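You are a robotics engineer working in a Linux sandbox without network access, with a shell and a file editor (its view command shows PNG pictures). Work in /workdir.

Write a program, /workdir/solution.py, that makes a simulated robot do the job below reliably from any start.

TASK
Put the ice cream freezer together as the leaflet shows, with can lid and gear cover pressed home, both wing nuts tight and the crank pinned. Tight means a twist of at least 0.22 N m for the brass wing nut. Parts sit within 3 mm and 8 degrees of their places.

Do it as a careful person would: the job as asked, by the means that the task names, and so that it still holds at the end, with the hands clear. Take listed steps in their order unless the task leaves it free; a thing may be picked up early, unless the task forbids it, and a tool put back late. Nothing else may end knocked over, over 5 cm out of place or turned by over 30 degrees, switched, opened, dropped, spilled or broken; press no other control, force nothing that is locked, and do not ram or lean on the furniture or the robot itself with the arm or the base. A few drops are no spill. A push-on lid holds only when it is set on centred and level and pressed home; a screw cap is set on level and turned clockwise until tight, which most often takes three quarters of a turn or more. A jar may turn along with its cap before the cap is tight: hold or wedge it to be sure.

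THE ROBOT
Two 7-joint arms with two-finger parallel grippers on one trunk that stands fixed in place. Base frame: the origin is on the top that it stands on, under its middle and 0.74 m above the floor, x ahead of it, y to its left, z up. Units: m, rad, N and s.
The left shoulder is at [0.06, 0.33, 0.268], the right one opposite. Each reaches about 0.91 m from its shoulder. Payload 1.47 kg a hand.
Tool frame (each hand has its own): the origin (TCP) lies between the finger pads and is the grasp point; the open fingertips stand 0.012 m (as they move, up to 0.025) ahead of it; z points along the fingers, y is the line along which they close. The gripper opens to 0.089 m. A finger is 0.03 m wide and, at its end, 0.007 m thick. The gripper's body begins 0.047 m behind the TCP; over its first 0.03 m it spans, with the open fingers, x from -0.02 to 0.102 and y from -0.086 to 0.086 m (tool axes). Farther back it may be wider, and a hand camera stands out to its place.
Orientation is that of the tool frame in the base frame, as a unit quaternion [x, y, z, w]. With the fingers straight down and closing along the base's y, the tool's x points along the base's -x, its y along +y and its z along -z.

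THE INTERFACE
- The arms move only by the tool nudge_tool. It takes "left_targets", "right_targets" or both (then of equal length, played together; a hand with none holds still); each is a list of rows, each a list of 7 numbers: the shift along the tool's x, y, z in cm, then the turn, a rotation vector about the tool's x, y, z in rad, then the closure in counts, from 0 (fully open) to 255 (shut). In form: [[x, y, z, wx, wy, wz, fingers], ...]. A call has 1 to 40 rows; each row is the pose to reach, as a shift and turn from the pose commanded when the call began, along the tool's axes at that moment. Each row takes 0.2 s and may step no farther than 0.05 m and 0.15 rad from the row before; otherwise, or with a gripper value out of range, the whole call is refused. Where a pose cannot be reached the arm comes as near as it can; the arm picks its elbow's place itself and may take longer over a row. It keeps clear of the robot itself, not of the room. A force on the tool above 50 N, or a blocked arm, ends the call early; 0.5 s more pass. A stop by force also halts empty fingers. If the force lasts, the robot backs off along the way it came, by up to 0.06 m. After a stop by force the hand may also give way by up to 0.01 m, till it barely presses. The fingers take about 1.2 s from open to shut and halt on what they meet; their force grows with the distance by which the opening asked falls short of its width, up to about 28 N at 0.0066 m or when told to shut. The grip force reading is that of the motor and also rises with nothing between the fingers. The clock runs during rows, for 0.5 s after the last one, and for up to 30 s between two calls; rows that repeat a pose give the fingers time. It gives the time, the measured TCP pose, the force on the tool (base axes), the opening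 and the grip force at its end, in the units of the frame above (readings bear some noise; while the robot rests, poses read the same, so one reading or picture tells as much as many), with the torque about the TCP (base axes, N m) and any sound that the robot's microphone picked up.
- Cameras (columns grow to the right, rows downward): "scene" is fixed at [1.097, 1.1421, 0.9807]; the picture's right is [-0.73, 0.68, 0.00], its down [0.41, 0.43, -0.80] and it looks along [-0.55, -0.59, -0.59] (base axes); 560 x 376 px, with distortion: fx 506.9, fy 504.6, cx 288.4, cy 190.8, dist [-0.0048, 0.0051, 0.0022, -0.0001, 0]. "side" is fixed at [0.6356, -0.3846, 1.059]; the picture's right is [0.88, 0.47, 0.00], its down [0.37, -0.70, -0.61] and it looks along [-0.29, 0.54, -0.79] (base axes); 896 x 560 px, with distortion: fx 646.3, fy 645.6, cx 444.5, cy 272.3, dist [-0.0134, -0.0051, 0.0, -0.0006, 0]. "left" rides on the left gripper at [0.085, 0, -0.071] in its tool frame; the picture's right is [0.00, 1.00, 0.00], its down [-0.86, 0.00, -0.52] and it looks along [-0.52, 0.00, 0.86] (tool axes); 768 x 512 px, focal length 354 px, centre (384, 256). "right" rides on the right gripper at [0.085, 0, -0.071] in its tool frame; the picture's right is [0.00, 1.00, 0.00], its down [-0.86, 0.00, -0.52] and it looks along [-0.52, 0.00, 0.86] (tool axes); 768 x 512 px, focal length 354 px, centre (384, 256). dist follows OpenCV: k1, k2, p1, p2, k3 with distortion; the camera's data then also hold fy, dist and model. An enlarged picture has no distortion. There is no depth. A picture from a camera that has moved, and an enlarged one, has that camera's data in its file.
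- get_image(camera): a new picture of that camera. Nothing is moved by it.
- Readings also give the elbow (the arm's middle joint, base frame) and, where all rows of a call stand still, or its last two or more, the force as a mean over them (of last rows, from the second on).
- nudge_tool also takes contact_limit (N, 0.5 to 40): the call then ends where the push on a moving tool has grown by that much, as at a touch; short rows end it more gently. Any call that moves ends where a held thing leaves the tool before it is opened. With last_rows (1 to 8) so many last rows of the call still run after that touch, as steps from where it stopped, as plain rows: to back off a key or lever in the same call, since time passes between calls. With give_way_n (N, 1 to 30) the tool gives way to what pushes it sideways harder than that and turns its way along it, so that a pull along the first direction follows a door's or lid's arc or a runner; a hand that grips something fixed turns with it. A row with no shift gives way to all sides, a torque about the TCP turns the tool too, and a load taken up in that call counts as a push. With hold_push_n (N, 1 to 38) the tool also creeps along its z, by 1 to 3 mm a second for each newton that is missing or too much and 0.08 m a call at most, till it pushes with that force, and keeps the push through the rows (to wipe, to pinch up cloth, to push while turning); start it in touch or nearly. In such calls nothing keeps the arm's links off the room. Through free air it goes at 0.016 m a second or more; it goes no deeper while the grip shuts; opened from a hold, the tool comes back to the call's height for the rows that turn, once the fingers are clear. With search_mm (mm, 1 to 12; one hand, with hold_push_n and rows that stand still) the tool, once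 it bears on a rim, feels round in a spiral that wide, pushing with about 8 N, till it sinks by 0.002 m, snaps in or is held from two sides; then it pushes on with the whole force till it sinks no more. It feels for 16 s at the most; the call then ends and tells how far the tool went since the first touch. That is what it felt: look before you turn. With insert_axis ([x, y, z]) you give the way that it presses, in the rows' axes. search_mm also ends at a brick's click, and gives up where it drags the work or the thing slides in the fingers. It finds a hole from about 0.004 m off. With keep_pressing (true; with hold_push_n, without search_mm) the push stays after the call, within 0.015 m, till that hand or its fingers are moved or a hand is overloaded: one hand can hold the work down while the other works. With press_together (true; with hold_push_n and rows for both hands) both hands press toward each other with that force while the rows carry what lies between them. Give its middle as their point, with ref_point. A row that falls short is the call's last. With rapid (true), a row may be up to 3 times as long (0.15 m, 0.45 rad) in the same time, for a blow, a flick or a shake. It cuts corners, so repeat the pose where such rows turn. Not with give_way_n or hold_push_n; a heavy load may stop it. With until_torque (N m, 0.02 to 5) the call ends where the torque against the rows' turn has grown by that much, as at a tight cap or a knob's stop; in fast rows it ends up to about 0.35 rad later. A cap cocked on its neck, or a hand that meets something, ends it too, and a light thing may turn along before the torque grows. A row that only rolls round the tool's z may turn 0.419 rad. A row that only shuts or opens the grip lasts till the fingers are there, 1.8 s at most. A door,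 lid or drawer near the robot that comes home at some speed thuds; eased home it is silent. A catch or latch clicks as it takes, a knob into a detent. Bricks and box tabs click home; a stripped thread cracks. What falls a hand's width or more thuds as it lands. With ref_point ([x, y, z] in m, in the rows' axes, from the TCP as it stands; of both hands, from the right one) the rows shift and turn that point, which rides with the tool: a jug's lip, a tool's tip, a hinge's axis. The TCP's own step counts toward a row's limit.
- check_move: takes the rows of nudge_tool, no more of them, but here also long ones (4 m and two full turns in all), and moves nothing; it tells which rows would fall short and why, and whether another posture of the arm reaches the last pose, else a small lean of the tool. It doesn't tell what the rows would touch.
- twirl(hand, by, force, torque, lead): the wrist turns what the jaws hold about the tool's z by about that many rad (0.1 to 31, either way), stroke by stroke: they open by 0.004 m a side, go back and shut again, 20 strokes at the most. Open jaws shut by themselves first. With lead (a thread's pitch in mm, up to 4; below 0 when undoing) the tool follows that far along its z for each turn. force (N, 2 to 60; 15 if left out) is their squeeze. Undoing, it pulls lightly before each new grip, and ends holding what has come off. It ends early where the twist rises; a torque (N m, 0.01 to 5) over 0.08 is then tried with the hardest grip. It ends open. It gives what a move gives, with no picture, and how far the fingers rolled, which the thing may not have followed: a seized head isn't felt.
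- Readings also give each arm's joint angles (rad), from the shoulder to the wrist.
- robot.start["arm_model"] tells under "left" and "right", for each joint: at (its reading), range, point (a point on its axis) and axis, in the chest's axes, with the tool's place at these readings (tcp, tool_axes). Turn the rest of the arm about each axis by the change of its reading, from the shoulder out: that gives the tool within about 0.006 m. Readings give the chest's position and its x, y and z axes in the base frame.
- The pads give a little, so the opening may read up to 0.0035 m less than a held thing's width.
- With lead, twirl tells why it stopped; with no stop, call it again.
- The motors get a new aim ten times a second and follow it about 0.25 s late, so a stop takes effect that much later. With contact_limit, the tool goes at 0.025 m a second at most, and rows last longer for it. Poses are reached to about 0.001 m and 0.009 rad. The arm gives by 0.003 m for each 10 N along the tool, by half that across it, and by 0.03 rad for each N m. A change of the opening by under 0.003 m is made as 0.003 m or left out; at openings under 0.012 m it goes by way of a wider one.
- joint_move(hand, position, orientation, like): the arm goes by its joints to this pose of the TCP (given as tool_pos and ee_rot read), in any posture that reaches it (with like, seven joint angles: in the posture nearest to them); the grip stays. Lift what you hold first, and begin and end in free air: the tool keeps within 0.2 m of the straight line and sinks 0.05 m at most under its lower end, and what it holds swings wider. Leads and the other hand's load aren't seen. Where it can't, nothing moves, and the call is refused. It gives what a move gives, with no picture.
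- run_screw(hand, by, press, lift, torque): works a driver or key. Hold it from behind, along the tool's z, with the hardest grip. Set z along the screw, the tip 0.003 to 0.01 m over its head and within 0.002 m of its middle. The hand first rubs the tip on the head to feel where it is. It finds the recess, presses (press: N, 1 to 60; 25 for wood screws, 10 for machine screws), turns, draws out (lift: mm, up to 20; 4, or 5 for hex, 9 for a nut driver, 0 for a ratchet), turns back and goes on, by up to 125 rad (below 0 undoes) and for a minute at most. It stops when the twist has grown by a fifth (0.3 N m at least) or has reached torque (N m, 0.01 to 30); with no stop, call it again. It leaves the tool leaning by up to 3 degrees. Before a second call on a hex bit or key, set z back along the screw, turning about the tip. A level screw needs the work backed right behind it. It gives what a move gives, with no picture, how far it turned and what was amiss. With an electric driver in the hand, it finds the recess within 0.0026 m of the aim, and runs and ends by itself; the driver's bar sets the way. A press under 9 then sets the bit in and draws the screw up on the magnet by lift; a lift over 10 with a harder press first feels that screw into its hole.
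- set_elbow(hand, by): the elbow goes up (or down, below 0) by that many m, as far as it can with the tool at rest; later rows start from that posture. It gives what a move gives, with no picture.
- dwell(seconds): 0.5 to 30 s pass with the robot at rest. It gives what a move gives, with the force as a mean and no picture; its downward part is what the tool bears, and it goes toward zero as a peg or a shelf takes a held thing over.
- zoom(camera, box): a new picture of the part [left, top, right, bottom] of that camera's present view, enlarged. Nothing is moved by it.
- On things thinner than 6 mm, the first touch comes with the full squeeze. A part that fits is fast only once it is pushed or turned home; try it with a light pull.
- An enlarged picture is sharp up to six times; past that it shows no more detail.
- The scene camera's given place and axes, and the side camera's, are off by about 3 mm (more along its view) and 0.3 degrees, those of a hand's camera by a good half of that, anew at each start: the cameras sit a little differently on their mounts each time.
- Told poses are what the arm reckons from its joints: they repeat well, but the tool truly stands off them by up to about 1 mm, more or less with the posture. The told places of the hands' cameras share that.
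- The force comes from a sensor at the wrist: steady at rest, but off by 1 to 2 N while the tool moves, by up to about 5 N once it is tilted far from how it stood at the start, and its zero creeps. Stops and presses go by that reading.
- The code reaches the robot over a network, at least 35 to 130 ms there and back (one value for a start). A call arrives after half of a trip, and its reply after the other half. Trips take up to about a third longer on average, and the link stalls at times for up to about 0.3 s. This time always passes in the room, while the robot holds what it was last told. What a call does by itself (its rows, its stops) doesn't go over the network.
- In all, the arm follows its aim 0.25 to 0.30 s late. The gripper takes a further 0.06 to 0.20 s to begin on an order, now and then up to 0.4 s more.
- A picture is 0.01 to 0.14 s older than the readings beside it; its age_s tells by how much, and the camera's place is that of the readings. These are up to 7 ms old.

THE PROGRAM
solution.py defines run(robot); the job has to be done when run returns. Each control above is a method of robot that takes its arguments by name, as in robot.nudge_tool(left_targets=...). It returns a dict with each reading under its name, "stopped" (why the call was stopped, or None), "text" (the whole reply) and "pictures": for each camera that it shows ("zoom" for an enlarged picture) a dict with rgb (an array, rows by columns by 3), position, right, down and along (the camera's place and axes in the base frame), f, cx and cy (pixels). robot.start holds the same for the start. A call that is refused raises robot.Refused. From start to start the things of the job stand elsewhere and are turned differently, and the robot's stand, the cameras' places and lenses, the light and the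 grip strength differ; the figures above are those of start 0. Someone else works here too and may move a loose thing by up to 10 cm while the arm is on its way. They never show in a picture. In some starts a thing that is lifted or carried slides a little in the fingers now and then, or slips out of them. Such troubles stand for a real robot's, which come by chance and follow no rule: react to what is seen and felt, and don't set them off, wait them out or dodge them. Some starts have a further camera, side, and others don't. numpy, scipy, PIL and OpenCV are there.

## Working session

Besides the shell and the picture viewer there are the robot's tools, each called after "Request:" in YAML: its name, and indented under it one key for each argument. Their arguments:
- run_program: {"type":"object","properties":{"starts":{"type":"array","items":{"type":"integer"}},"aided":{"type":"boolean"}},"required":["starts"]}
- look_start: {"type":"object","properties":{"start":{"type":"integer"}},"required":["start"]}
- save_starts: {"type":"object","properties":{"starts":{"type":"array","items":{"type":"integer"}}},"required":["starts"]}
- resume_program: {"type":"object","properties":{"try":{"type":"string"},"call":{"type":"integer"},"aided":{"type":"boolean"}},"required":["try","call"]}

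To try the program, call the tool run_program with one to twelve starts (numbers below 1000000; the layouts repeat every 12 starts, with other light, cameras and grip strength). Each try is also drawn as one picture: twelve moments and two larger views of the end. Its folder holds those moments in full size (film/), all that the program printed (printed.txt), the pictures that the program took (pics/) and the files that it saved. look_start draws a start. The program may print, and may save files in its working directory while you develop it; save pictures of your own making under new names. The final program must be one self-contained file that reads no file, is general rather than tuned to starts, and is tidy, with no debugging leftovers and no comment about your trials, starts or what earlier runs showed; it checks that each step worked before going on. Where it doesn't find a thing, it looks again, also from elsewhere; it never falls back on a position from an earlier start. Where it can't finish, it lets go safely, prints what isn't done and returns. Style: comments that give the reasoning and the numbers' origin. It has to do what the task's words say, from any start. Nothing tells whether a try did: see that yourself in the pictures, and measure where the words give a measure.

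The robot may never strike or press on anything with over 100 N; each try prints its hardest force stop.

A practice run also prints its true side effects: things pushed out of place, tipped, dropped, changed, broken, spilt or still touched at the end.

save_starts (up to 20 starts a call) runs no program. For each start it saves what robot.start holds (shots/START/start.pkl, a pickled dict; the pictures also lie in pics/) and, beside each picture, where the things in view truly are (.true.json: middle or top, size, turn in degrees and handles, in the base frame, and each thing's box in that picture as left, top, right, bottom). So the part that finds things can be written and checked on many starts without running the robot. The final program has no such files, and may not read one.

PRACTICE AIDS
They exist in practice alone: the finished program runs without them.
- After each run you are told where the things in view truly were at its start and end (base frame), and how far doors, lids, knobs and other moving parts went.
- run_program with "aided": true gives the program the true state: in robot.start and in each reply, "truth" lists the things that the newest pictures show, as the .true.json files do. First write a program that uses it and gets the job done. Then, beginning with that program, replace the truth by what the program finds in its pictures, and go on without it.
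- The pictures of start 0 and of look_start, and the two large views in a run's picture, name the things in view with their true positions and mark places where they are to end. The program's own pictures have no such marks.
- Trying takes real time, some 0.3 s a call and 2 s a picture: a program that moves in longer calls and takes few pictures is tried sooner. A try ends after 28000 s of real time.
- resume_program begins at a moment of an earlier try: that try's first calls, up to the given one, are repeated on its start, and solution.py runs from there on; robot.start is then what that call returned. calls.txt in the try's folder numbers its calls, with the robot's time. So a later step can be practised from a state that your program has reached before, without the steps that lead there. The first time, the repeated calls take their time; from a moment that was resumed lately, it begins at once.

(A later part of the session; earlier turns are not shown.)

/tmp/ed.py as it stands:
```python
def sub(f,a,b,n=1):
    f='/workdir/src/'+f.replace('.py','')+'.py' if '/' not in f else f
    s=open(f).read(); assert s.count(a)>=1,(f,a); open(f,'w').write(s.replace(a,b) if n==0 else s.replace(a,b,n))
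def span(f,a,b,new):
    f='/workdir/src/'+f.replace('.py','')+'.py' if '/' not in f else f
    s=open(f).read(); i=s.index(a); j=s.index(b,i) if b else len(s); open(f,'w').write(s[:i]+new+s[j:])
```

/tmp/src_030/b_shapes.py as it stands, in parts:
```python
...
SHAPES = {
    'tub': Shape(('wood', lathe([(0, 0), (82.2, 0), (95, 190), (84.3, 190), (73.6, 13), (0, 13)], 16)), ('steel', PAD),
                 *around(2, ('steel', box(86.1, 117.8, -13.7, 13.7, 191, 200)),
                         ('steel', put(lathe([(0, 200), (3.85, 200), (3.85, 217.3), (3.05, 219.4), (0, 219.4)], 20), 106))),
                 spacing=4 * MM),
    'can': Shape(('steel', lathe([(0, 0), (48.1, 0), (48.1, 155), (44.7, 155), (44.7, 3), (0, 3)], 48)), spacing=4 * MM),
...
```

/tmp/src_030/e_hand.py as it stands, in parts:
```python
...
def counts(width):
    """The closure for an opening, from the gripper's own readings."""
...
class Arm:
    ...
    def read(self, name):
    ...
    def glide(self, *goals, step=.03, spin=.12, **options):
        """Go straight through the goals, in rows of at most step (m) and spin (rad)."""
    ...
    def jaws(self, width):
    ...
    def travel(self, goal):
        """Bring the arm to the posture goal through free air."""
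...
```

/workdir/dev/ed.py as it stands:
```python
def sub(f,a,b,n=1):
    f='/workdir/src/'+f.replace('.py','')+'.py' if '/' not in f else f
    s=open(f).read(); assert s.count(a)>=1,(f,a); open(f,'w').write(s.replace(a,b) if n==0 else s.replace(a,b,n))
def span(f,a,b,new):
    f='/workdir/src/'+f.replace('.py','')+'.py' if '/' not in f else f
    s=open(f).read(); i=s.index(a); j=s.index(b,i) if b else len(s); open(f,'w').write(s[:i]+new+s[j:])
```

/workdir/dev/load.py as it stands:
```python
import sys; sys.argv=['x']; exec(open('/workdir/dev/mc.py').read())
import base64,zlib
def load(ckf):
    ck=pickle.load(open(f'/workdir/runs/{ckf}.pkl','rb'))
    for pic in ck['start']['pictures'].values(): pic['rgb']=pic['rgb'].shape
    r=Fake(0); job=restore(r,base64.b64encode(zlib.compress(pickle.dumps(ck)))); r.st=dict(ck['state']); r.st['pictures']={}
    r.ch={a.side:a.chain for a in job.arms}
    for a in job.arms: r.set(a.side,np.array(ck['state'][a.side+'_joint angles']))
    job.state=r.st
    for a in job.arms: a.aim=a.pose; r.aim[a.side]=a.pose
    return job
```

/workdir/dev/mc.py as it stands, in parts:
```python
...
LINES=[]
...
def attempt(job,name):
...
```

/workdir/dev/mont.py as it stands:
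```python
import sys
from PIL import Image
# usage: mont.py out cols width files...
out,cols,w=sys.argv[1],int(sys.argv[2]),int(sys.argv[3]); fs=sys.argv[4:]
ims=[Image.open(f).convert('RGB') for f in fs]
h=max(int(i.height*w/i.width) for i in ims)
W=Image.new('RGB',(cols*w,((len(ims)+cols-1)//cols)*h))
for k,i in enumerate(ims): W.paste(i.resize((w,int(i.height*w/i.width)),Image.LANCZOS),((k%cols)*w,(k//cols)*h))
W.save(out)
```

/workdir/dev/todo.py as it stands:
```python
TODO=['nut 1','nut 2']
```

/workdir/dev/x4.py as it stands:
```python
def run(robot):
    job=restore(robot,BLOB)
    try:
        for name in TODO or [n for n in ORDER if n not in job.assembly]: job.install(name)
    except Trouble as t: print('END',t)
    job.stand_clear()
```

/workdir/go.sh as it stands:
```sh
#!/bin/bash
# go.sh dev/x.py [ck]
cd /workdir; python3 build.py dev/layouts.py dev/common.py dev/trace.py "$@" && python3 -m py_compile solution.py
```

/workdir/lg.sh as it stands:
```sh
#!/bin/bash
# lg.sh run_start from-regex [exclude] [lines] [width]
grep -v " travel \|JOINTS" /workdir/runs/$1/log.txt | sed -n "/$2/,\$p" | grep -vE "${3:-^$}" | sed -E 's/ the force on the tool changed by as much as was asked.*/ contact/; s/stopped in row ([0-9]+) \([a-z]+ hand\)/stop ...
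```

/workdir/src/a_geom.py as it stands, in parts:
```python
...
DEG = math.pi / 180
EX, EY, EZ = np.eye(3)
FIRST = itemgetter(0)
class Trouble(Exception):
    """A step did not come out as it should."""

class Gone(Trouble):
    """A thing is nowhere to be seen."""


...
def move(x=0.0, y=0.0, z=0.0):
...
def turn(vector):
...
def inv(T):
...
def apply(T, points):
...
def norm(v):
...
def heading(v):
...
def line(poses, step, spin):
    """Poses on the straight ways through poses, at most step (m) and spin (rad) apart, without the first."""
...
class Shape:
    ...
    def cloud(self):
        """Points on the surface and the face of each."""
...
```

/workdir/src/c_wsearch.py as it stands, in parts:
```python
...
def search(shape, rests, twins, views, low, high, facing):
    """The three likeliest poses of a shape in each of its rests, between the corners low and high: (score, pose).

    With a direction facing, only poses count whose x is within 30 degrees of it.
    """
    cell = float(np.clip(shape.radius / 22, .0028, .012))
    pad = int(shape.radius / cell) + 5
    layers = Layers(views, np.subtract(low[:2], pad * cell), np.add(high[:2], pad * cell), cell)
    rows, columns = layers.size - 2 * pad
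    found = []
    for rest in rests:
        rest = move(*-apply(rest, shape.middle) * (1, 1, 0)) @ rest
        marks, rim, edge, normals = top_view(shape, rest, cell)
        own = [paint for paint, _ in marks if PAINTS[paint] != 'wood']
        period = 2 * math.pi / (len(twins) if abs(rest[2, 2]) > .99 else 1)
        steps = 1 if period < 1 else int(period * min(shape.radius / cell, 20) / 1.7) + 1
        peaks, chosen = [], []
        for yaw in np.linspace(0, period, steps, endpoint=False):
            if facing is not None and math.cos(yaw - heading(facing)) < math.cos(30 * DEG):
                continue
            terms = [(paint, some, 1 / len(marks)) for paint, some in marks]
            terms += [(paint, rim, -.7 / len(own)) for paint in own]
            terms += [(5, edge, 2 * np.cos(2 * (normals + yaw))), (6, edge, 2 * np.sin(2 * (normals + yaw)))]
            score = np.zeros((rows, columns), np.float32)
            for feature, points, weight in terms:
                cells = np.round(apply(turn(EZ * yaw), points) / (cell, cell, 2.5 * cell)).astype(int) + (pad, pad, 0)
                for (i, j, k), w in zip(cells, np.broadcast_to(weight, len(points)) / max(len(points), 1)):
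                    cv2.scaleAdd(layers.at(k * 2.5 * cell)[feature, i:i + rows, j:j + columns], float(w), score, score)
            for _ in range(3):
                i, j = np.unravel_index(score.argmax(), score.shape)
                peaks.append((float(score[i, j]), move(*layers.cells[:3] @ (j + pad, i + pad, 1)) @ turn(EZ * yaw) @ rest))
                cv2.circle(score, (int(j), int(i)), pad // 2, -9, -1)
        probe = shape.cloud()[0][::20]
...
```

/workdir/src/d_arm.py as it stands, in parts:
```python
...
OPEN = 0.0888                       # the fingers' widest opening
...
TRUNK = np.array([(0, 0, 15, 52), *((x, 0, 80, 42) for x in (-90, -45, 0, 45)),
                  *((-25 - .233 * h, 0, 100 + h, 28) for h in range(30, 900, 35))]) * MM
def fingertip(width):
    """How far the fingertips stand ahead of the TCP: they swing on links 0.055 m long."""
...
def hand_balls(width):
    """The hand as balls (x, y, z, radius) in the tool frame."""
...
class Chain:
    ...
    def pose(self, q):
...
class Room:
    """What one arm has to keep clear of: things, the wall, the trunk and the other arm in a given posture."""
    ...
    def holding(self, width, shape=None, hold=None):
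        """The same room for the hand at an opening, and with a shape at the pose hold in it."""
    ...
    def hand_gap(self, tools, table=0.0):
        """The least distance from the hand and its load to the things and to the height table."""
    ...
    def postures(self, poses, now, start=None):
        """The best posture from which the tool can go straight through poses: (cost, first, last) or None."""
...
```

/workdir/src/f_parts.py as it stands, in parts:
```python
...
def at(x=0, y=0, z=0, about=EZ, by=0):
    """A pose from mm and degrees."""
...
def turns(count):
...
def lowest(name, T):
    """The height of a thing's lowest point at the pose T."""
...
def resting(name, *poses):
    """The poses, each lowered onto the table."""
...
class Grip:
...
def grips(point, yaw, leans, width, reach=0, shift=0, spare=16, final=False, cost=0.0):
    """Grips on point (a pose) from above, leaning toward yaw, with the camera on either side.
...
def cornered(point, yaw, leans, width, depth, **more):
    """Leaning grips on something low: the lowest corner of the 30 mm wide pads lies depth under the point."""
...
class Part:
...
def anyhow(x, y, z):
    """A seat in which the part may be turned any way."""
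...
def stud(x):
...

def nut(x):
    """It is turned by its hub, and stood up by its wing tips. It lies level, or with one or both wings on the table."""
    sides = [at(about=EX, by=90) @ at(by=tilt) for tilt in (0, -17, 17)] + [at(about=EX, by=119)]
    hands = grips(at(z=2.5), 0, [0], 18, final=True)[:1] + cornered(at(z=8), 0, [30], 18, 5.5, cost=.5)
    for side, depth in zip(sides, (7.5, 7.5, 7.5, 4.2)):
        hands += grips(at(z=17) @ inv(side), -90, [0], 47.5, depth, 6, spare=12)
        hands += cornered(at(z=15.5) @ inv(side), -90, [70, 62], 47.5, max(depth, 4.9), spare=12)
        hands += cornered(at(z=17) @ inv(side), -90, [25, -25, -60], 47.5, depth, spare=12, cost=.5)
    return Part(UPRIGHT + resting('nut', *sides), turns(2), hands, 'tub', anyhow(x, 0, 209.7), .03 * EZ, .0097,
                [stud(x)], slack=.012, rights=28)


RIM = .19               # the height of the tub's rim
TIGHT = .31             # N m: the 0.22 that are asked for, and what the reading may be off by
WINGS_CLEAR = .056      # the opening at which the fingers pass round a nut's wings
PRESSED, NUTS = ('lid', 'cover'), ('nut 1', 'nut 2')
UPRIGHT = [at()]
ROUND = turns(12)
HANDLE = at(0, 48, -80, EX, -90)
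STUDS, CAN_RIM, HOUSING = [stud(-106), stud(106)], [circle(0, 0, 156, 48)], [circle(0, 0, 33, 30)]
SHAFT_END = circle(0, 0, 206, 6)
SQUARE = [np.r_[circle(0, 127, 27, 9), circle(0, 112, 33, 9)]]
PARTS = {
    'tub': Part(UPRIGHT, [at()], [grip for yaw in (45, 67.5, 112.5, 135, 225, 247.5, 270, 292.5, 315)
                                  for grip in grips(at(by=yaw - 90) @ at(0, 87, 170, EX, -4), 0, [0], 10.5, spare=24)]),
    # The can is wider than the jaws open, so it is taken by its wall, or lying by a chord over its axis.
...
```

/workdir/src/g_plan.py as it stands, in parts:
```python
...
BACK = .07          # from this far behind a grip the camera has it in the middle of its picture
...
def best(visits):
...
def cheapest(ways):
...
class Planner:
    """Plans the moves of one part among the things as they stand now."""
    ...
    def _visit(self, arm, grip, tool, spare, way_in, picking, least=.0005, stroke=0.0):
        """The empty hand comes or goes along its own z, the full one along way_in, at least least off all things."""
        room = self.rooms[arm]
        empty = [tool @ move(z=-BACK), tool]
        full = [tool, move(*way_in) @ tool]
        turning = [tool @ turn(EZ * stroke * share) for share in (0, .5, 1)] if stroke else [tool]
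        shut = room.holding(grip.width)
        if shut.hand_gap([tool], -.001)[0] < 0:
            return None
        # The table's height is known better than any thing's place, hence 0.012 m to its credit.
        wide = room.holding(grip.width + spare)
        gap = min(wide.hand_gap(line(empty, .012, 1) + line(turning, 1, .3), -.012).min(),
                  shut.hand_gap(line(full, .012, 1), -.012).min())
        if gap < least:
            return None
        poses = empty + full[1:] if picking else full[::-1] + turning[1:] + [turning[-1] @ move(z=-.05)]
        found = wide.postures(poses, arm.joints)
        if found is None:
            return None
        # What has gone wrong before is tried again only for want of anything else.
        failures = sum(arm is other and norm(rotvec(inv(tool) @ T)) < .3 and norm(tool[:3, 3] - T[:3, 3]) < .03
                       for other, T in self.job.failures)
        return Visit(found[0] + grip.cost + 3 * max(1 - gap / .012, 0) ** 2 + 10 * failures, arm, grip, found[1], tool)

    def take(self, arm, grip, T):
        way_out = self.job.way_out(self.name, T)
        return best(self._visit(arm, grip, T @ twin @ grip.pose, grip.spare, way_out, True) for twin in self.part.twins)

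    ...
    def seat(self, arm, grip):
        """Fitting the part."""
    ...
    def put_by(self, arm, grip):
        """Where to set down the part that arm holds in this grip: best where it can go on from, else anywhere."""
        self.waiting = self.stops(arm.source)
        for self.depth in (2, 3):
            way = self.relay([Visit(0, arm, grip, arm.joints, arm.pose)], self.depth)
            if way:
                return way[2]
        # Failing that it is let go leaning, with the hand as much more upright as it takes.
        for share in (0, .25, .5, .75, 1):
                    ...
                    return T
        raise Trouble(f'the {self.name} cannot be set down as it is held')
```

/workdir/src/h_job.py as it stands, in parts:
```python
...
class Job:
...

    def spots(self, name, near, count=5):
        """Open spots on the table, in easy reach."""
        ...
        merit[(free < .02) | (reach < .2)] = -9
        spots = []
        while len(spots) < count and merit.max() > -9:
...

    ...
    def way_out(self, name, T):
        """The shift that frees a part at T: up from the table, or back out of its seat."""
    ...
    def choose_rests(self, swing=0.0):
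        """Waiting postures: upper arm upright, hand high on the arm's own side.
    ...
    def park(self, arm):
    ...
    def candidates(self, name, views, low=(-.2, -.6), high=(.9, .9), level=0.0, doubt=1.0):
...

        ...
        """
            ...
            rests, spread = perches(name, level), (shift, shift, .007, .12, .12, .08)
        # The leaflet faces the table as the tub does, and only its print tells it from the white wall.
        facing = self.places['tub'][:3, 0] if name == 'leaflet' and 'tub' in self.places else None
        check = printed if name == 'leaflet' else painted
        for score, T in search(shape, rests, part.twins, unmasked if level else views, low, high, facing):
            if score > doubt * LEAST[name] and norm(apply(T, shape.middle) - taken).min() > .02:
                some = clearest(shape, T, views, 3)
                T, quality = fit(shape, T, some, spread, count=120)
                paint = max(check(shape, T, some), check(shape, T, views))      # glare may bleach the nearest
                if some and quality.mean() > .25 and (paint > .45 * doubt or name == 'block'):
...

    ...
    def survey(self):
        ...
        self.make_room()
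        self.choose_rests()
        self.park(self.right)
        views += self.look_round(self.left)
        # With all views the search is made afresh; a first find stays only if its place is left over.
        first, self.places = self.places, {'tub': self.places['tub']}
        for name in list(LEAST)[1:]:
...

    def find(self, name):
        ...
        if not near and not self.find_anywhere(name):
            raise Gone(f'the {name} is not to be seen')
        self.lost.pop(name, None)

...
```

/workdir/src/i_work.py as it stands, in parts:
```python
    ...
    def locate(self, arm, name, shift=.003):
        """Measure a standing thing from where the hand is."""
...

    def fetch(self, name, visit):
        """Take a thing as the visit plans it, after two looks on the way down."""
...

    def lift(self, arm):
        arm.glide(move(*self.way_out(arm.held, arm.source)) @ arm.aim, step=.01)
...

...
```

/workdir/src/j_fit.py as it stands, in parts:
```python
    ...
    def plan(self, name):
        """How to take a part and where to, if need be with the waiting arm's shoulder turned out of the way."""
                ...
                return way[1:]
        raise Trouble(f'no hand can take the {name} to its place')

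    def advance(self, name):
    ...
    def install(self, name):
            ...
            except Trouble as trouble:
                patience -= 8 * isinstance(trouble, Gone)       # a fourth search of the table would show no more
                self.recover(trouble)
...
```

```bash
cd /workdir && grep -hE "^(38[2-6]|46[7-9]|47[0-2]|43[45]) " runs/034_start49/log.txt | cut -c1-250; echo; grep -hE "^(44[7-9]|450) " runs/034_start50/log.txt | cut -c1-300; echo; grep -hE "^(28[7-9]|26[4-6]|31[5-9]) " runs/034_start52/log.txt | cut -c1-300; python3 dev/mont.py /tmp/m.png 3 600 runs/034_start49/f162_nut.jpg runs/034_start49/f175_nut.jpg runs/034_start49/f181_nut.jpg runs/034_start50/f098_nut.jpg runs/034_start52/f068_nut.jpg runs/034_start52/f061_nut.jpg
```

```text
382 t=692.0 fetch r [329.3  84.3  23.9] F [-0.3  0.6  0.3] M [-0.11 -0.02 -0.01] w=59.1 {'contact_limit': 6} 
383 t=693.9 jaws r [329.3  84.3  24.1] F [-0.2  0.6  0.5] M [-0.13  0.01 -0.01] w=46.7  
384 t=695.5 lift r [329.   83.7  64.7] F [0.  0.  0.1] M [-0.01  0.02 -0.01] w=46.7  
386 t=699.7 travel r [317.3  43.2  64. ] F [-0.2  0.3  0.2] M [-0.06 -0.03 -0.01] w=46.7  
434 t=797.6 fetch r [324.1  24.2  32. ] F [-0.3  0.3 -0.2] M [-0.06 -0.05 -0.06] w=59.1 {'contact_limit': 6} 
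435 t=799.4 jaws r [324.3  24.3  32.7] F [0.3 0.5 1.2] M [-0.05 -0.03 -0.05] w=15.7  stopped in row 1 (right hand): the held thing left the tool; the commanded pose is now the measured one
467 t=861.2 fetch r [323.1  40.6  24.2] F [-0.1  0.1  0.8] M [-0.03  0.   -0.03] w=59.1 {'contact_limit': 6} 
468 t=863.1 jaws r [323.   40.5  24.4] F [-0.2 -0.1  1. ] M [-0.01 -0.01 -0.03] w=46.7  
469 t=864.7 lift r [323.1  40.5  64.6] F [0.1 0.  0. ] M [-0.02  0.01 -0.04] w=46.7  
471 t=871.0 travel r [334.2  35.3 131.6] F [ 0.3  0.5 -0.1] M [-0.07  0.03  0.05] w=46.7  
472 t=871.8 travel r [334.5  35.1 131.4] F [0.2 0.  0. ] M [-0.04  0.    0.  ] w=46.7  

448 t=764.4 fetch r [429.7 120.   24.6] F [0.3 0.7 0. ] M [-0.1   0.06  0.  ] w=59.1 {'contact_limit': 6} 
449 t=767.0 jaws r [437.  123.5  36.9] F [ 5.   0.5 13. ] M [-0.12 -0.37  0.  ] w=18.8  
450 t=768.9 jaws r [437.  123.8  37.1] F [ 0.1  0.8 -0.1] M [-0.1   0.03 -0.01] w=59.6  

264 t=501.1 fetch l [459.7 351.3  27.7] F [-0.8  0.2 -0.4] M [-0.06 -0.1   0.05] w=59.5 {'contact_limit': 6} 
265 t=503.2 jaws l [459.7 351.3  28.1] F [-0.9  0.1  0. ] M [-0.04 -0.1   0.07] w=46.8  
266 t=504.7 lift l [460.1 350.8  68.1] F [-0.9 -0.1 -0.5] M [-0.02 -0.09  0.06] w=46.8  
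287 t=532.4 fetch l [466.  350.4  24.3] F [-0.3  0.   0.1] M [-0.01 -0.03  0.01] w=59.2 {'contact_limit': 6} 
288 t=534.6 jaws l [470.6 350.9  33.8] F [-1.   1.1 19. ] M [-0.08  0.51  0.04] w=29.5  
289 t=537.1 jaws l [471.9 350.6  35.2] F [-0.1 -0.4  0.1] M [0.04 0.   0.01] w=59.5  
315 t=586.9 fetch l [449.3 342.5  23.3] F [0.  0.  0.3] M [-0.02 -0.01  0.01] w=59.5 {'contact_limit': 6} 
316 t=588.8 jaws l [449.4 342.5  23.7] F [0.  0.  0.5] M [-0.01  0.03  0.01] w=46.8  
317 t=590.5 lift l [449.1 342.7  64.1] F [ 0.1 -0.2  0. ] M [0.   0.01 0.01] w=46.8  
319 t=596.3 travel l [459.5 346.1  71.8] F [-0.2 -0.2  0.1] M [ 0.   -0.04  0.  ] w=46.8  
```

View /tmp/m.png

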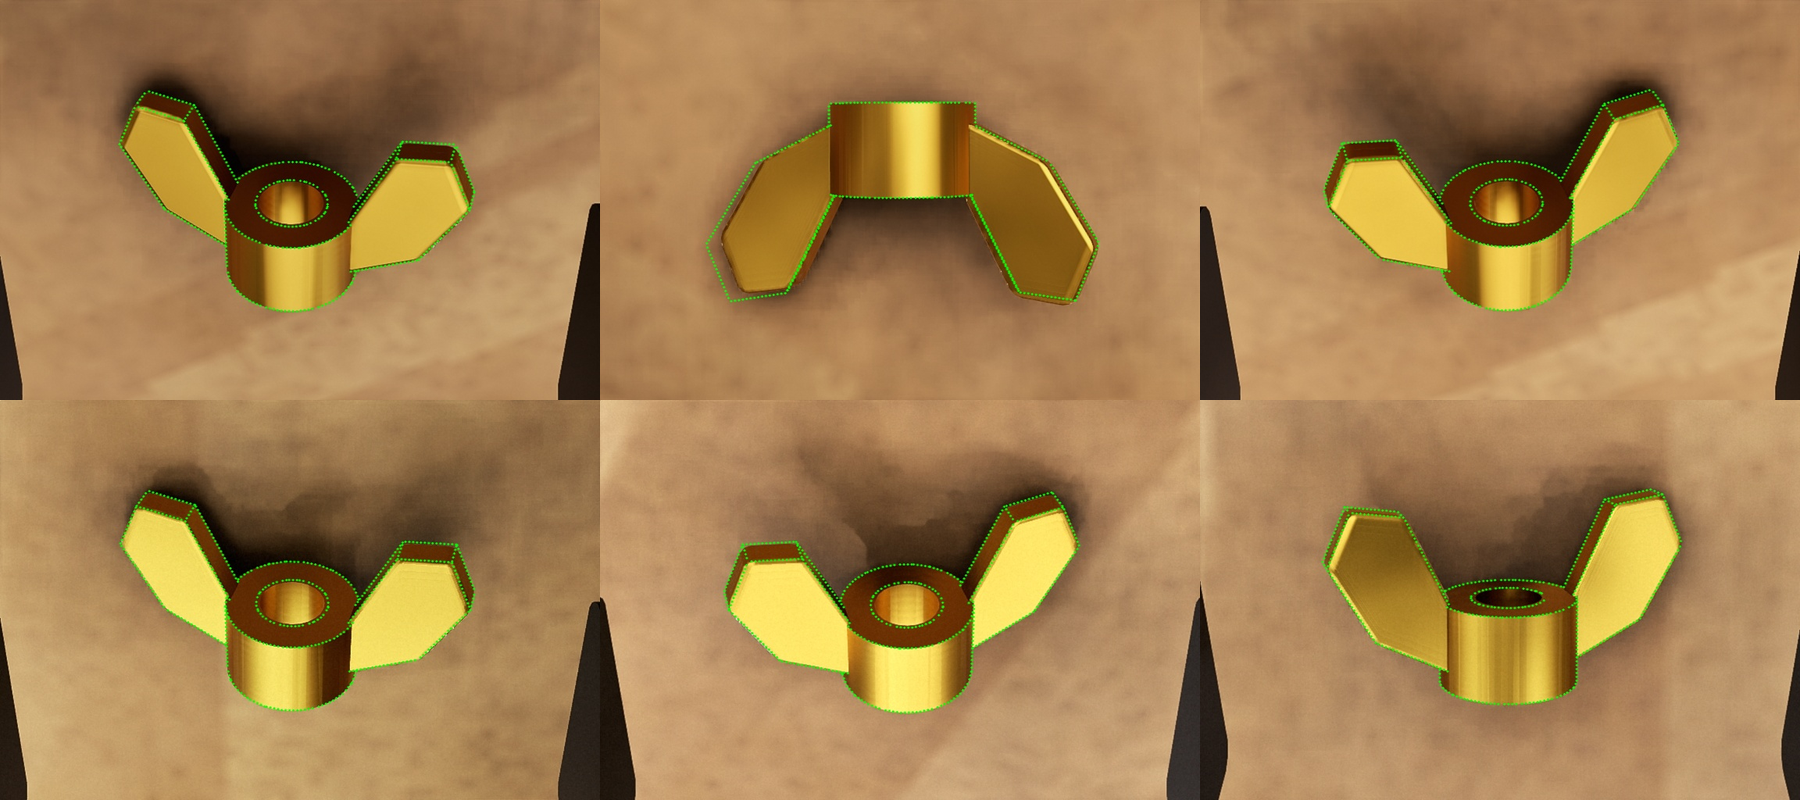

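```bash
cd /workdir && python3 - <<'E'
exec(open('/tmp/ed.py').read())
# leaflet: behind the tub and facing like it
sub('c_wsearch','''low, high, facing):
    """The three likeliest poses of a shape in each of its rests, between the corners low and high: (score, pose).

    With a direction facing, only poses count whose x is within 30 degrees of it.
    """''','''low, high, front):
    """The three likeliest poses of a shape in each of its rests, between the corners low and high: (score, pose).

    Given a pose front, only those count that are behind it and face its way within 30 degrees.
    """''')
sub('c_wsearch','''            if facing is not None and math.cos(yaw - heading(facing)) < math.cos(30 * DEG):
''','''            if front is not None and math.cos(yaw - heading(front[:3, 0])) < math.cos(30 * DEG):
''')
sub('c_wsearch','''    found = []
    for rest in rests:
        rest = move''','''    found, blank = [], np.zeros((rows, columns), np.float32)
    if front is not None:
        i, j = np.indices(blank.shape) + pad
        blank[np.dstack([j, i, i * 0 + 1]) @ (inv(front) @ layers.cells)[0] > -shape.radius / 2] = -9
    for rest in rests:
        rest = move''')
sub('c_wsearch','score = np.zeros((rows, columns), np.float32)\n','score = blank.copy()\n')
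sub('h_job','''        # The leaflet faces the table as the tub does, and only its print tells it from the white wall.
        facing = self.places['tub'][:3, 0] if name == 'leaflet' and 'tub' in self.places else None
        check = printed if name == 'leaflet' else painted
''','''        # The leaflet stands between the tub and the white wall, from which only its print tells it.
        front, check = (self.places.get('tub'), printed) if name == 'leaflet' else (None, painted)
''')
sub('h_job','low, high, facing):','low, high, front):')

# nuts: jaws level, tips down to the table
span('f_parts','def nut(x):','RIM = ','''def nut(x):
    """It is turned by its hub, and stood up by its wing tips.

    It lies on the side of its hub, where it may roll until a wing touches, or on both wings.
    """
    sides = [at(about=EX, by=90), at(about=EX, by=119)]
    hands = grips(at(z=2.5), 0, [0], 18, final=True)[:1] + cornered(at(z=8), 0, [30], 18, 5.5, cost=.5)
    for side, depth in zip(sides, (8.5, 4.9)):
        hands += grips(at(z=17) @ inv(side), -90, [0], 47.5, depth, 6, spare=12)
        hands += cornered(at(z=15.5) @ inv(side), -90, [70, 62], 47.5, depth, spare=12)
        hands += cornered(at(z=17) @ inv(side), -90, [25, -25, -60], 47.5, depth, spare=12, cost=.5)
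    rests = UPRIGHT + resting('nut', *sides, sides[0] @ at(by=-17), sides[0] @ at(by=17))
    return Part(rests, turns(2), hands, 'tub', anyhow(x, 0, 209.7), .03 * EZ, .0097, [stud(x)], slack=.012, rights=28)


def lying_nut(name, T):
    return name in NUTS and abs(T[2, 2]) < .7 and lowest(name, T) < .004


def unrolled(name, T):
    """The pose from which grips on a thing at T are reckoned: on a nut that has rolled, the jaws stay level."""
    return T @ turn(EZ * -math.atan(T[2, 0] / T[2, 1])) if lying_nut(name, T) else T


''')
sub('g_plan','''        way_out = self.job.way_out(self.name, T)
        return best(''','''        way_out, T = self.job.way_out(self.name, T), unrolled(self.name, T)
        return best(''')
sub('g_plan','if shut.hand_gap([tool], -.001)[0] < 0:','if shut.hand_gap([tool], -.001 if picking else -.002)[0] < 0:')
span('i_work','    def fetch(self','    def lift(self','''    def close_in(self, name, visit):
        """Bring the open hand round a thing as the visit plans it, with two looks on the way."""
        arm, grip = visit.arm, visit.grip
        relative = inv(unrolled(name, self.places[name])) @ visit.tool
        arm.jaws(grip.width + grip.spare)
        arm.travel(visit.posture)
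        self.locate(arm, name, .005)
        tool, room = unrolled(name, self.places[name]) @ relative, arm.room([name])
        if (norm(np.cross(tool[:3, 1], visit.tool[:3, 1])) > .2 or room.hand_gap([tool], -.002)[0] < 0
                or not room.postures([arm.pose, tool], arm.joints, arm.joints)):
            raise Trouble(f'the {name} lies otherwise than was thought')
        arm.glide(tool @ move(z=-.035))
        self.locate(arm, name)
        tool = unrolled(name, self.places[name]) @ relative
        # The fingertips keep 1 mm off the table, but a nut's lower wing may end 4 mm over it and needs their all.
        height = Room.height(hand_balls(grip.width), tool)
        tool = move(z=-height if lying_nut(name, self.places[name]) else max(.001 - height, 0)) @ tool
        arm.glide(tool, step=.004, contact_limit=6)
        if norm(arm.pose[:3, 3] - tool[:3, 3]) > .003:
            raise Trouble(f'the fingers meet something beside the {name}')

    def fetch(self, name, visit):
        """Take a thing in the visit's grip."""
        arm, grip = visit.arm, visit.grip
        self.failures.append((arm, visit.tool))             # until it has worked
        self.close_in(name, visit)
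        # Asking for 9 mm less gives the full squeeze, and fingers that miss do not ride up on the thing.
        arm.jaws(grip.width - .009 if grip.width > .025 else 0)
        if not -.0045 < arm.width - grip.width < .003:
            arm.jaws(grip.width + grip.spare)
            raise Trouble(f'the fingers miss the {name}')
        arm.closure = counts(0)
        arm.held, arm.hold, arm.grip, arm.source = name, inv(arm.pose) @ self.places[name], grip, self.places[name]
        self.failures.pop()

    def dislodge(self, name):
        """Draw a part that no hand can take as it lies along the table into the open; returns whether it could."""
        way = Planner(self, name).drag()
        if way:
            _, visit, shift = way
            arm = visit.arm
            self.park(arm.other)
            self.failures.append((arm, visit.tool))
            self.close_in(name, visit)
            start = arm.pose
            arm.jaws(0)
            arm.glide(move(*shift + .002 * EZ) @ arm.aim, step=.005, contact_limit=12)
            self.places[name] = arm.pose @ inv(start) @ self.places[name]
            arm.jaws(visit.grip.width + visit.grip.spare)
            arm.glide(arm.aim @ move(z=-BACK), step=.01)
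        return bool(way)

''')
sub('g_plan','''        raise Trouble(f'the {self.name} cannot be set down as it is held')
''','''        raise Trouble(f'the {self.name} cannot be set down as it is held')

    def rough_grips(self, T):
        """Grips from all sides, low over the table, on whatever of the part at T then lies between the pads."""
        points = apply(T, self.shape.cloud()[0])
        low = points[points[:, 2] < .025]
        cells = np.unique(np.round((low - apply(T, self.shape.middle))[:, :2] / .04), axis=0, return_inverse=True)[1]
        for cell in set(cells.ravel()):
            point = move(*low[cells.ravel() == cell].mean(0)[:2], .008)
            for grip in (grip for yaw in range(0, 360, 30) for grip in cornered(point, yaw, [0, 30, 55], 20, 7)):
                x, y, z = apply(inv(grip.pose), points).T
                y = y[(np.abs(x) < .013) & (np.abs(y) < .05) & (-.01 < z) & (z < fingertip(.02) - .002)]
                if len(y) > 10 and np.ptp(y) < OPEN - .015:
                    tool = grip.pose @ move(y=(y.min() + y.max()) / 2)
                    yield Grip(inv(T) @ tool, np.ptp(y), .014, False, 30 / len(y))

    def drag(self):
        """How to draw the part into the open in a rough grip: (cost, visit, shift), or None."""
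        T, ways = self.job.places[self.name], []
        shifts = np.array([U[:3, 0] * size for U in turns(12) for size in (.05, .1)])
        merits = self.job.openness(self.name, apply(T, self.shape.middle) * (1, 1, 0) + shifts)
        rough = list(self.rough_grips(T))
        for arm in self.job.arms:
            whole = arm.room(parked=True)
            takes = [self._visit(arm, grip, T @ grip.pose, grip.spare, .002 * EZ, True) for grip in rough
                     if whole.holding(grip.width + grip.spare).hand_gap([T @ grip.pose], -1)[0] > .002]
            for take in sorted(filter(None, takes), key=FIRST)[:6]:
                room = self.rooms[arm].holding(take.grip.width, self.shape, inv(take.grip.pose))
                least = min(room.hand_gap([take.tool], -1)[0] - .001, .004)
                for k in np.argsort(-merits)[:np.sum(merits > -9)]:
                    end = move(*shifts[k]) @ take.tool
                    poses = [take.tool @ move(z=-BACK), take.tool, end, end @ move(z=-BACK)]
                    if (room.hand_gap(line(poses[1:], .01, 1), -1).min() > least
                            and room.postures(poses, take.posture, take.posture)):
                        ways.append((take.cost - 100 * merits[k], take, shifts[k]))
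                        break
        return cheapest(ways)
''')
span('h_job','    def spots(self','        spots = []','''    def openness(self, name, points):
        """How good points on the table are for a part to wait at: clear of things and in easy reach (-9: not at all)."""
        things = np.concatenate([apply(T, SHAPES[other].cloud()[0][::5]) for other, T in self.places.items()
                                 if other != name] + [TRUNK[:5, :3]]) * (1, 1, 0)
        free = cKDTree(things).query(points)[0] - SHAPES[name].radius
        reach = np.min([norm(points - arm.chain.foot) for arm in self.arms], 0)
        merit = np.minimum(free, .1) - .5 * np.clip(np.abs(reach - .38) - .08, 0, 1)
        return np.where((free > .02) & (reach > .2) & (self.table.find_simplex(points[:, :2]) >= 0), merit, -9)

    def spots(self, name, near, count=5):
        """The best open spots near a point."""
        grid = np.mgrid[-.2:.9:.02, -.6:.9:.02, 0:1].reshape(3, -1).T
        merit = self.openness(name, grid) - .12 * norm(grid - near)
''')
sub('a_geom','''class Gone(Trouble):
    """A thing is nowhere to be seen."""
''','''class Impasse(Trouble):
    """A trouble that another try is unlikely to mend."""
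''')
sub('h_job','raise Gone(','raise Impasse(')
sub('j_fit','''patience -= 8 * isinstance(trouble, Gone)       # a fourth search of the table would show no more''','''patience -= 8 * isinstance(trouble, Impasse)    # so that it is met three times at most''')
sub('j_fit','''        raise Trouble(f'no hand can take the {name} to its place')
''','''        self.choose_rests()
        moved = self.dislodge(name)
        self.lost[name] = self.places.pop(name)             # either way it takes a fresh look
        raise (Trouble if moved else Impasse)(f'no hand can take the {name} to its place as it lies')
''')
E
./go.sh && python3 dev/lint.py | head -40; cat > /tmp/t4.py <<'E'
exec(open('/workdir/dev/load.py').read())
import glob
say(sorted(os.path.basename(f) for f in glob.glob('/workdir/runs/034_start54/ck_*nut2*')))
f=sorted(glob.glob('/workdir/runs/034_start54/ck_*nut2*'))[-1]
job=load('034_start54/'+os.path.basename(f)[:-4]); job.lost={}
T=job.places['nut 2']; say(T.round(3), job.places['tub'][:3,3])
t=time.process_time(); p=Planner(job,'nut 2'); say(len(list(p.rough_grips(T)))); w=p.drag(); say(w and (w[0],w[1].arm.side,w[1].grip.width,w[1].tool.round(3),w[2]),time.process_time()-t)
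job.places['nut 2']=move(*w[2])@T
say(attempt(job,'nut 2'))
E
python3 /tmp/t4.py
```

```text
undefined {}
unknown attrs {'arm': 2026, 'posture': 2248, '__dict__': 2431}
unused names ['unpack', 'peek', '_', 'json', 'aid', '_detect', 'restore', 'os']
unused attrs ['aid', '_detect', 'restore', 'unpack', 'peek']
long lines [238, 509, 537, 609, 1293, 1298, 1299, 1411, 1684, 1870, 1973, 2250, 2347, 2361, 2370, 2376, 2377, 2379, 2394, 2406, 2408, 2409, 2410, 2422, 2424, 2425, 2431, 2432, 2449, 2450, 2465, 2471, 2484] lines 2488
['ck_0429_nut2.pkl', 'ck_0434_nut2.pkl', 'ck_0446_nut2.pkl']
[[-0.244  0.065 -0.968  0.441]
 [-0.927  0.278  0.252 -0.075]
 [ 0.286  0.958 -0.007  0.009]
 [ 0.     0.     0.     1.   ]] [0.386 0.037 0.001]
208
(np.float64(-8.09877604526178), 'right', np.float64(0.03793927541100478), array([[-0.287,  0.866, -0.41 ,  0.433],
       [ 0.497,  0.5  ,  0.709, -0.086],
       [ 0.819,  0.   , -0.574,  0.028],
       [ 0.   ,  0.   ,  0.   ,  1.   ]]), array([-0. , -0.1,  0. ])) 1.9694087370000002
Still running in the background as job /tmp/bash_jobs.1000/3ca721b8fa5f (pid 29413).
```

```bash
cd /workdir; cat /tmp/bash_jobs.1000/3ca721b8fa5f/stdout | tail -5; cat /tmp/bash_jobs.1000/3ca721b8fa5f/stderr | tail; cat /tmp/bash_jobs.1000/3ca721b8fa5f/rc; ps aux | grep python | head; grep -n "Impasse\|def dislodge\|def drag\|def close_in" src/*.py
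```

```text
208
(np.float64(-8.09877604526178), 'right', np.float64(0.03793927541100478), array([[-0.287,  0.866, -0.41 ,  0.433],
       [ 0.497,  0.5  ,  0.709, -0.086],
       [ 0.819,  0.   , -0.574,  0.028],
       [ 0.   ,  0.   ,  0.   ,  1.   ]]), array([-0. , -0.1,  0. ])) 1.9694087370000002
agent    29559  0.0  0.0   4320  2664 ?        S    14:28   0:00 grep python
src/a_geom.py:23:class Impasse(Trouble):
src/g_plan.py:165:    def drag(self):
src/h_job.py:221:            raise Impasse(f'the {name} is not to be seen')
src/i_work.py:122:    def close_in(self, name, visit):
src/i_work.py:157:    def dislodge(self, name):
src/j_fit.py:185:        raise (Trouble if moved else Impasse)(f'no hand can take the {name} to its place as it lies')
src/j_fit.py:220:                patience -= 8 * isinstance(trouble, Impasse)    # so that it is met three times at mostcat: /tmp/bash_jobs.1000/3ca721b8fa5f/rc: No such file or directory
```

```bash
cd /workdir && kill -- -$(cat /tmp/bash_jobs.1000/3ca721b8fa5f/pid) 2>/dev/null; sed -n '/INSTALL nut 2/,$p' runs/034_start54/log.txt | grep -E "PLAN|PRINT|locate|detect" | head -14 | cut -c1-160; cat > /tmp/t4.py <<'E'
exec(open('/workdir/dev/load.py').read())
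job=load('034_start54/ck_0446_nut2'); job.lost={}
job.choose_rests()
T=job.places['nut 2']
say({k:(v[:3,3]*1e3).round() for k,v in job.places.items()})
job.places['nut 2']=T=move(0,-.1,0)@T
t=time.process_time(); p=Planner(job,'nut 2')
say('seat',[(a.side,bool(p.seat(a,p.part.grips[0]))) for a in job.arms])
say('takes',[(a.side,k) for a in job.arms for k,g in enumerate(p.part.grips) if p.take(a,g,T)],time.process_time()-t)
say('spots',job.spots('nut 2',T[:3,3]*(1,1,0)))
w=p.plan(); say(LINES,time.process_time()-t)
E
timeout 500 python3 /tmp/t4.py
```

```text
PLAN nut 2 cost 15.0 right grip 40 stop [493. -98.   9.] 44.5s
  fit#94 locate nut n=1 q=[0.1] d= [-30.97  20.3    1.11] r= [-0.02 -0.09  1.63]
  fit#95 locate nut n=1 q=[0.15] d= [-16.38  18.46  12.37] r= [-10.66 -41.24   7.64]
PRINT the nut 2 is not where it was; trying again
  detect nut 2 2  (0,) [array([429., -72.,   9.]), array([429., -72.,   9.])] 1.0s
  detect nut 2 2   [array([430., -72.,   9.]), array([430., -71.,   9.])] 3.4s
PLAN nut 2 NONE 1.3s
PLAN nut 2 NONE 1.3s
PLAN nut 2 NONE 1.3s
PRINT no hand can take the nut 2 to its place; trying again
PLAN nut 2 NONE 1.3s
PLAN nut 2 NONE 1.3s
PLAN nut 2 NONE 1.3s
PRINT no hand can take the nut 2 to its place; trying again
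{'tub': array([386.,  37.,   1.]), 'can': array([387.,  37.,  25.]), 'leaflet': array([392., 471.,   1.]), 'frame': array([386.,  38., 201.]), 'dasher': array([387.,  37.,  29.]), 'crank': array([609., 198.,  13.]), 'cover': array([629., 383.,   0.]), 'gear': array([700., 127.,   0.]), 'nut 1': array([318., 119., 210.]), 'pin': array([672., 309.,  -0.]), 'block': array([671., 206.,  -0.]), 'lid': array([387.,  36., 171.]), 'nut 2': array([441., -75.,   9.])}
seat [('left', True), ('right', True)]
takes [('left', 3), ('left', 4), ('left', 8), ('left', 9), ('left', 10), ('left', 17), ('left', 18), ('left', 19), ('left', 20), ('left', 21), ('left', 22), ('right', 3), ('right', 4), ('right', 8), ('right', 9), ('right', 10), ('right', 11), ('right', 12), ('right', 13), ('right', 15), ('right', 16), ('right', 17), ('right', 18), ('right', 19), ('right', 20), ('right', 21), ('right', 22), ('right', 23)] 3.27815819
spots [array([ 0.42, -0.18,  0.  ]), array([ 0.3 , -0.16,  0.  ]), array([ 0.18, -0.04,  0.  ]), array([0.4 , 0.26, 0.  ]), array([0.16, 0.08, 0.  ])]
['PLAN nut 2 cost 7.3 right grip 3 stop [ 430. -172.    0.] 5.2s'] 8.525487899
```

```bash
cd /workdir && cat res.sh; ./res.sh runs/034_start54/ck_0446_nut2.pkl "['nut 2']"
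```

```text
#!/bin/bash
# res.sh ck 'list of names' [extra dev file]
cd /workdir; echo "TODO=$2" > dev/todo.py; ./go.sh dev/todo.py ${3:-dev/x4.py} $1
resume at call 446
```

Request:
resume_program:
  try: "034_start54"
  call: 446

```text
start 54: the program ran to its end; ended at 1178 s after 214 calls; force stops 0; side effects: none; picture: runs/035_start54/film.png
truly, at the start (base frame, m): ice cream tub middle [0.388, 0.039, 0.11], turned 40.0 degrees; cream can middle [0.134, 0.143, 0.078], turned 47.0 degrees; ice cream dasher middle [0.282, -0.201, 0.032], turned -130.0 degrees; gear frame middle [0.485, 0.259, 0.016], turned 40.0 degrees; bevel gear middle [0.701, 0.127, 0.013], turned 118.0 degrees; freezer crank middle [0.587, 0.242, 0.013], turned 64.0 degrees; crank pin middle [0.672, 0.308, 0.02], turned -136.0 degrees; cream can lid middle [0.133, -0.072, 0.014], turned -104.0 degrees; brass wing nut middle [0.483, -0.105, 0.009], turned -97.0 degrees; brass wing nut middle [0.422, -0.185, 0.009], turned -52.0 degrees; gear cover middle [0.629, 0.382, 0.018], turned 4.0 degrees; leaflet middle [0.322, 0.54, 0.133], turned 45.0 degrees
truly, at the end (base frame, m): ice cream tub middle [0.388, 0.039, 0.11], turned 40.0 degrees; cream can middle [0.388, 0.037, 0.102], turned 27.0 degrees; ice cream dasher middle [0.388, 0.038, 0.131], turned 175.0 degrees; gear frame middle [0.427, 0.073, 0.216], turned 40.0 degrees; bevel gear middle [0.701, 0.127, 0.013], turned 118.0 degrees; freezer crank middle [0.587, 0.242, 0.013], turned 64.0 degrees; crank pin middle [0.672, 0.308, 0.02], turned -136.0 degrees; cream can lid middle [0.388, 0.038, 0.184], turned -57.0 degrees; brass wing nut middle [0.455, -0.043, 0.222], turned -63.0 degrees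; brass wing nut middle [0.319, 0.119, 0.222], turned 84.0 degrees; gear cover middle [0.629, 0.382, 0.018], turned 4.0 degrees; leaflet middle [0.322, 0.54, 0.133], turned 45.0 degrees
no hand can take the nut 2 to its place as it lies; trying again
the nut 2 is not where it was; trying again
the nut 2 is not where it was; trying again
```

```bash
cd /workdir; ./lg.sh 035_start54 "INSTALL" "stroke|screw|rate" 75 150
```

```text
#### INSTALL nut 2
PLAN nut 2 NONE 1.8s
PLAN nut 2 NONE 1.6s
PLAN nut 2 NONE 1.6s
447 t=813.2 jaws r [424.3 -144.7 84.3] F [-2.6 -0.3 -2.1] Mz -0.33 w=52.0 
 fit#1 locate nut n=1 q=[0.87] d= [0.21 0.16 -0.07] r= [0.22 0.08 -0.08]
451 t=817.0 close_in r [448. -110.9 47.3] F [-3. -0.9 -2.7] Mz -0.38 w=52.0 
 fit#2 locate nut n=1 q=[0.93] d= [-0.1 -0.06 -0.21] r= [0.03 0.1 -0.13]
454 t=821.0 close_in r [433.8 -85.7 25.2] F [-3. -0.7 -2.2] Mz -0.36 w=52.0 cl6 
455 t=823.2 jaws r [434.5 -86.4 26.5] F [-2.2 -1.2 -0.1] Mz -0.41 w=37.2 
456 t=828.0 dislodge r [433.4 -186.3 27.2] F [-3.1 -0.7 -2.9] Mz -0.37 w=37.2 cl12 
457 t=829.2 jaws r [433.4 -186.3 27.2] F [-3.1 -0.7 -2.8] Mz -0.37 w=51.6 
458 t=831.2 dislodge r [462.2 -236.3 67.4] F [-3. -0.7 -2.7] Mz -0.37 w=51.6 
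PRINT no hand can take the nut 2 to its place as it lies; trying again
460 t=834.3 jaws r [455.3 -196.9 271.1] F [-1.6 -1.1 -1.8] Mz -0.15 w=88.8 
 detect nut 2 2 (0,) [array([428., -170., 9.]), array([428., -170., 9.])] 0.9s
 detect nut 2 2 [array([428., -171., 9.]), array([428., -171., 10.])] 3.8s
 fit#3 examine nut n=2 q=[0.74 0.79] d= [0.27 -0.83 0.32] r= [0.44 -0.19 -3.03]
 fit#4 examine nut n=2 q=[0.74 0.79] d= [0.01 0.01 0.31] r= [0.15 -0.13 -0.05]
PLAN nut 2 cost 7.2 right grip 3 stop [428. -171. 0.] 4.2s
470 t=852.9 jaws r [416.4 -241. 84.5] F [-2.4 -0.2 -2.3] Mz -0.3 w=59.6 
 fit#5 locate nut n=1 q=[0.8] d= [-0.03 -0.04 -0.5] r= [-0.46 -0.02 -0.24]
474 t=857.4 close_in r [417.6 -168.2 58.2] F [0.3 -0.4 0.] Mz 0. w=59.6 
 fit#6 locate nut n=1 q=[0.8] d= [-0.08 0.06 -0.31] r= [-0.04 -0.01 -0.11]
477 t=861.1 close_in r [418.1 -168.8 23.5] F [0.3 -0.4 -0.2] Mz 0. w=59.6 cl6 
478 t=862.9 jaws r [418.2 -168.8 23.7] F [0.1 -0.3 0.2] Mz 0. w=46.8 
479 t=864.5 lift r [417.9 -168.6 62.8] F [0.1 -0.3 -0.6] Mz 0. w=46.8 
PRINT the nut 2 is not where it was; trying again
485 t=873.9 jaws r [418.6 -204.7 271.1] F [-1.2 -0.6 -2.1] Mz -0.09 w=88.4 
 detect nut 2 2 (0,) [array([394., -200., 12.])] 0.4s
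 detect nut 2 2 [array([394., -200., 12.])] 0.9s
 fit#9 examine nut n=2 q=[0.71 0.68] d= [-0.04 0.26 0.01] r= [-0.06 0.43 0.85]
 fit#10 examine nut n=2 q=[0.71 0.67] d= [0.01 -0.02 -0.03] r= [-0.07 0.18 0.09]
PLAN nut 2 cost 3.6 left grip 0 stop False 1.5s
498 t=895.9 jaws l [522. 431.3 418.3] F [-0.3 -0.5 -0.4] Mz 0.01 w=34.4 
 fit#11 locate nut n=1 q=[0.75] d= [0.14 -0.48 -0.2] r= [0.01 -0.33 0.03]
503 t=903.6 close_in l [393.9 -200.3 62.] F [-0.1 -0.7 -0.5] Mz 0. w=34.4 
 fit#12 locate nut n=1 q=[0.77] d= [-0.07 0.07 0.08] r= [0.17 -0.07 -0.11]
506 t=907.3 close_in l [394. -200.7 27.8] F [0.3 -0.3 -0.2] Mz -0.01 w=34.4 cl6 
507 t=908.7 jaws l [394. -200.7 28.] F [0.2 -0.4 -0.1] Mz -0.02 w=18.0 
508 t=910.4 lift l [394. -200.2 68.1] F [-0.2 -0.2 -0.6] Mz 0. w=18.0 
517 t=924.0 sight l [375. -43.5 268.1] F [-0.2 -0.2 -0.9] Mz 0. w=17.6 
520 t=927.2 sight l [454.9 -3.6 268.1] F [-0.1 -0.6 -0.8] Mz 0. w=17.6 
523 t=929.8 sight l [455.3 -44. 268.3] F [0.1 -0.2 -0.3] Mz -0.01 w=17.6 
 fit#39 sight tub n=2 q=[0.51 0.55] d= [0.01 -0.14 -0.73] r= [0. 0.02 0.3]
524 t=931.1 insert l [455. -43.6 258.4] F [0.2 -0.4 -0.4] Mz -0.01 w=17.6 cl10 
527 t=934.5 insert l [454.9 -43.8 251.2] F [-0.2 -0.1 -0.3] Mz 0. w=17.6 
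528 t=937.1 insert l [455.2 -43.8 245.] F [0.4 -0.6 0.1] Mz -0.02 w=16.8 cl5 stop10: contact
SHORT nut 2 7.968 lean [0. 0. 0.]
530 t=945.0 jaws l [454.1 -44. 244.3] F [0.1 -0.4 -0.4] Mz -0.01 w=56.0 
534 t=952.2 jaws l [455. -43.8 244.2] F [-0.1 0.9 -0.4] Mz 0.01 w=16.8 
536 t=956.4 jaws l [454.4 -44.1 243.5] F [-0.2 -0.3 -0.6] Mz -0.01 w=56.0 
540 t=963.6 jaws l [454.4 -43.9 244.2] F [0.3 0.8 -0.5] Mz -0.01 w=16.8 
542 t=968.3 jaws l [454.8 -44. 243.2] F [-0.3 -0.3 -0.5] Mz 0. w=56.0 
546 t=975.4 jaws l [454.3 -43.7 243.5] F [0.5 -1.7 -0.7] Mz -0.01 w=16.8 
548 t=979.5 jaws l [454.3 -43.5 240.1] F [-0.2 -0.6 -0.7] Mz 0. w=56.0 
552 t=986.7 jaws l [454.6 -43.6 242.7] F [-0.4 -2.5 -0.7] Mz -0.01 w=16.8 
554 t=991.3 jaws l [454.2 -42.8 240.4] F [-0.3 -0.3 -0.3] Mz -0.02 w=56.0 
558 t=998.5 jaws l [454.5 -43.6 242.4] F [0.2 -1.8 -0.6] Mz -0.01 w=16.8 
560 t=1003.1 jaws l [454.1 -43.4 239.9] F [-0.1 -0.4 -0.4] Mz -0.01 w=56.0 
564 t=1010.3 jaws l [454.8 -43.6 241.7] F [-0.4 -0.2 -0.3] Mz -0.01 w=16.8 
566 t=1014.9 jaws l [454.6 -43.5 238.9] F [-0.1 0.1 -0.7] Mz -0.01 w=56.0 
570 t=1022.1 jaws l [455.1 -43.4 241.3] F [0.2 -1.5 -0.5] Mz 0. w=16.8 
572 t=1027.5 jaws l [455.2 -43.6 240.5] F [-0.2 -0.5 -0.2] Mz 0. w=56.0 
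576 t=1034.7 jaws l [454.8 -43.2 240.3] F [0. -1. -0.4] Mz 0. w=16.8 
578 t=1039.1 jaws l [455.1 -43.5 237.3] F [-0.1 -0.4 -0.6] Mz 0. w=56.0 
582 t=1046.5 jaws l [455.1 -43.5 240.6] F [0. -1.8 -0.4] Mz -0.01 w=16.8 
584 t=1051.2 jaws l [455.1 -43.5 240.] F [-0.4 -0.4 -0.6] Mz -0.01 w=56.0 
588 t=1058.4 jaws l [454.8 -43.2 238.8] F [0.1 -0.6 -0.5] Mz -0.02 w=16.8 
590 t=1069.0 jaws l [455.3 -43.5 236.3] F [-0.1 0.1 -0.9] Mz 0. w=56.0 
594 t=1076.2 jaws l [455.2 -43.4 238.7] F [0. -0.9 -0.5] Mz 0.02 w=16.8 
596 t=1084.1 jaws l [455.4 -43.5 237.8] F [-0.4 -0.7 -0.1] Mz -0.01 w=56.0 
600 t=1091.3 jaws l [455.1 -43.3 238.2] F [-0.3 -1.6 -0.8] Mz -0.01 w=16.8 
626 t=1123.3 jaws l [455.3 -43.5 237.7] F [-0.5 -0.5 -0.2] Mz -0.01 w=56.4 
PRINT the nut 2 is not where it was; trying again
```

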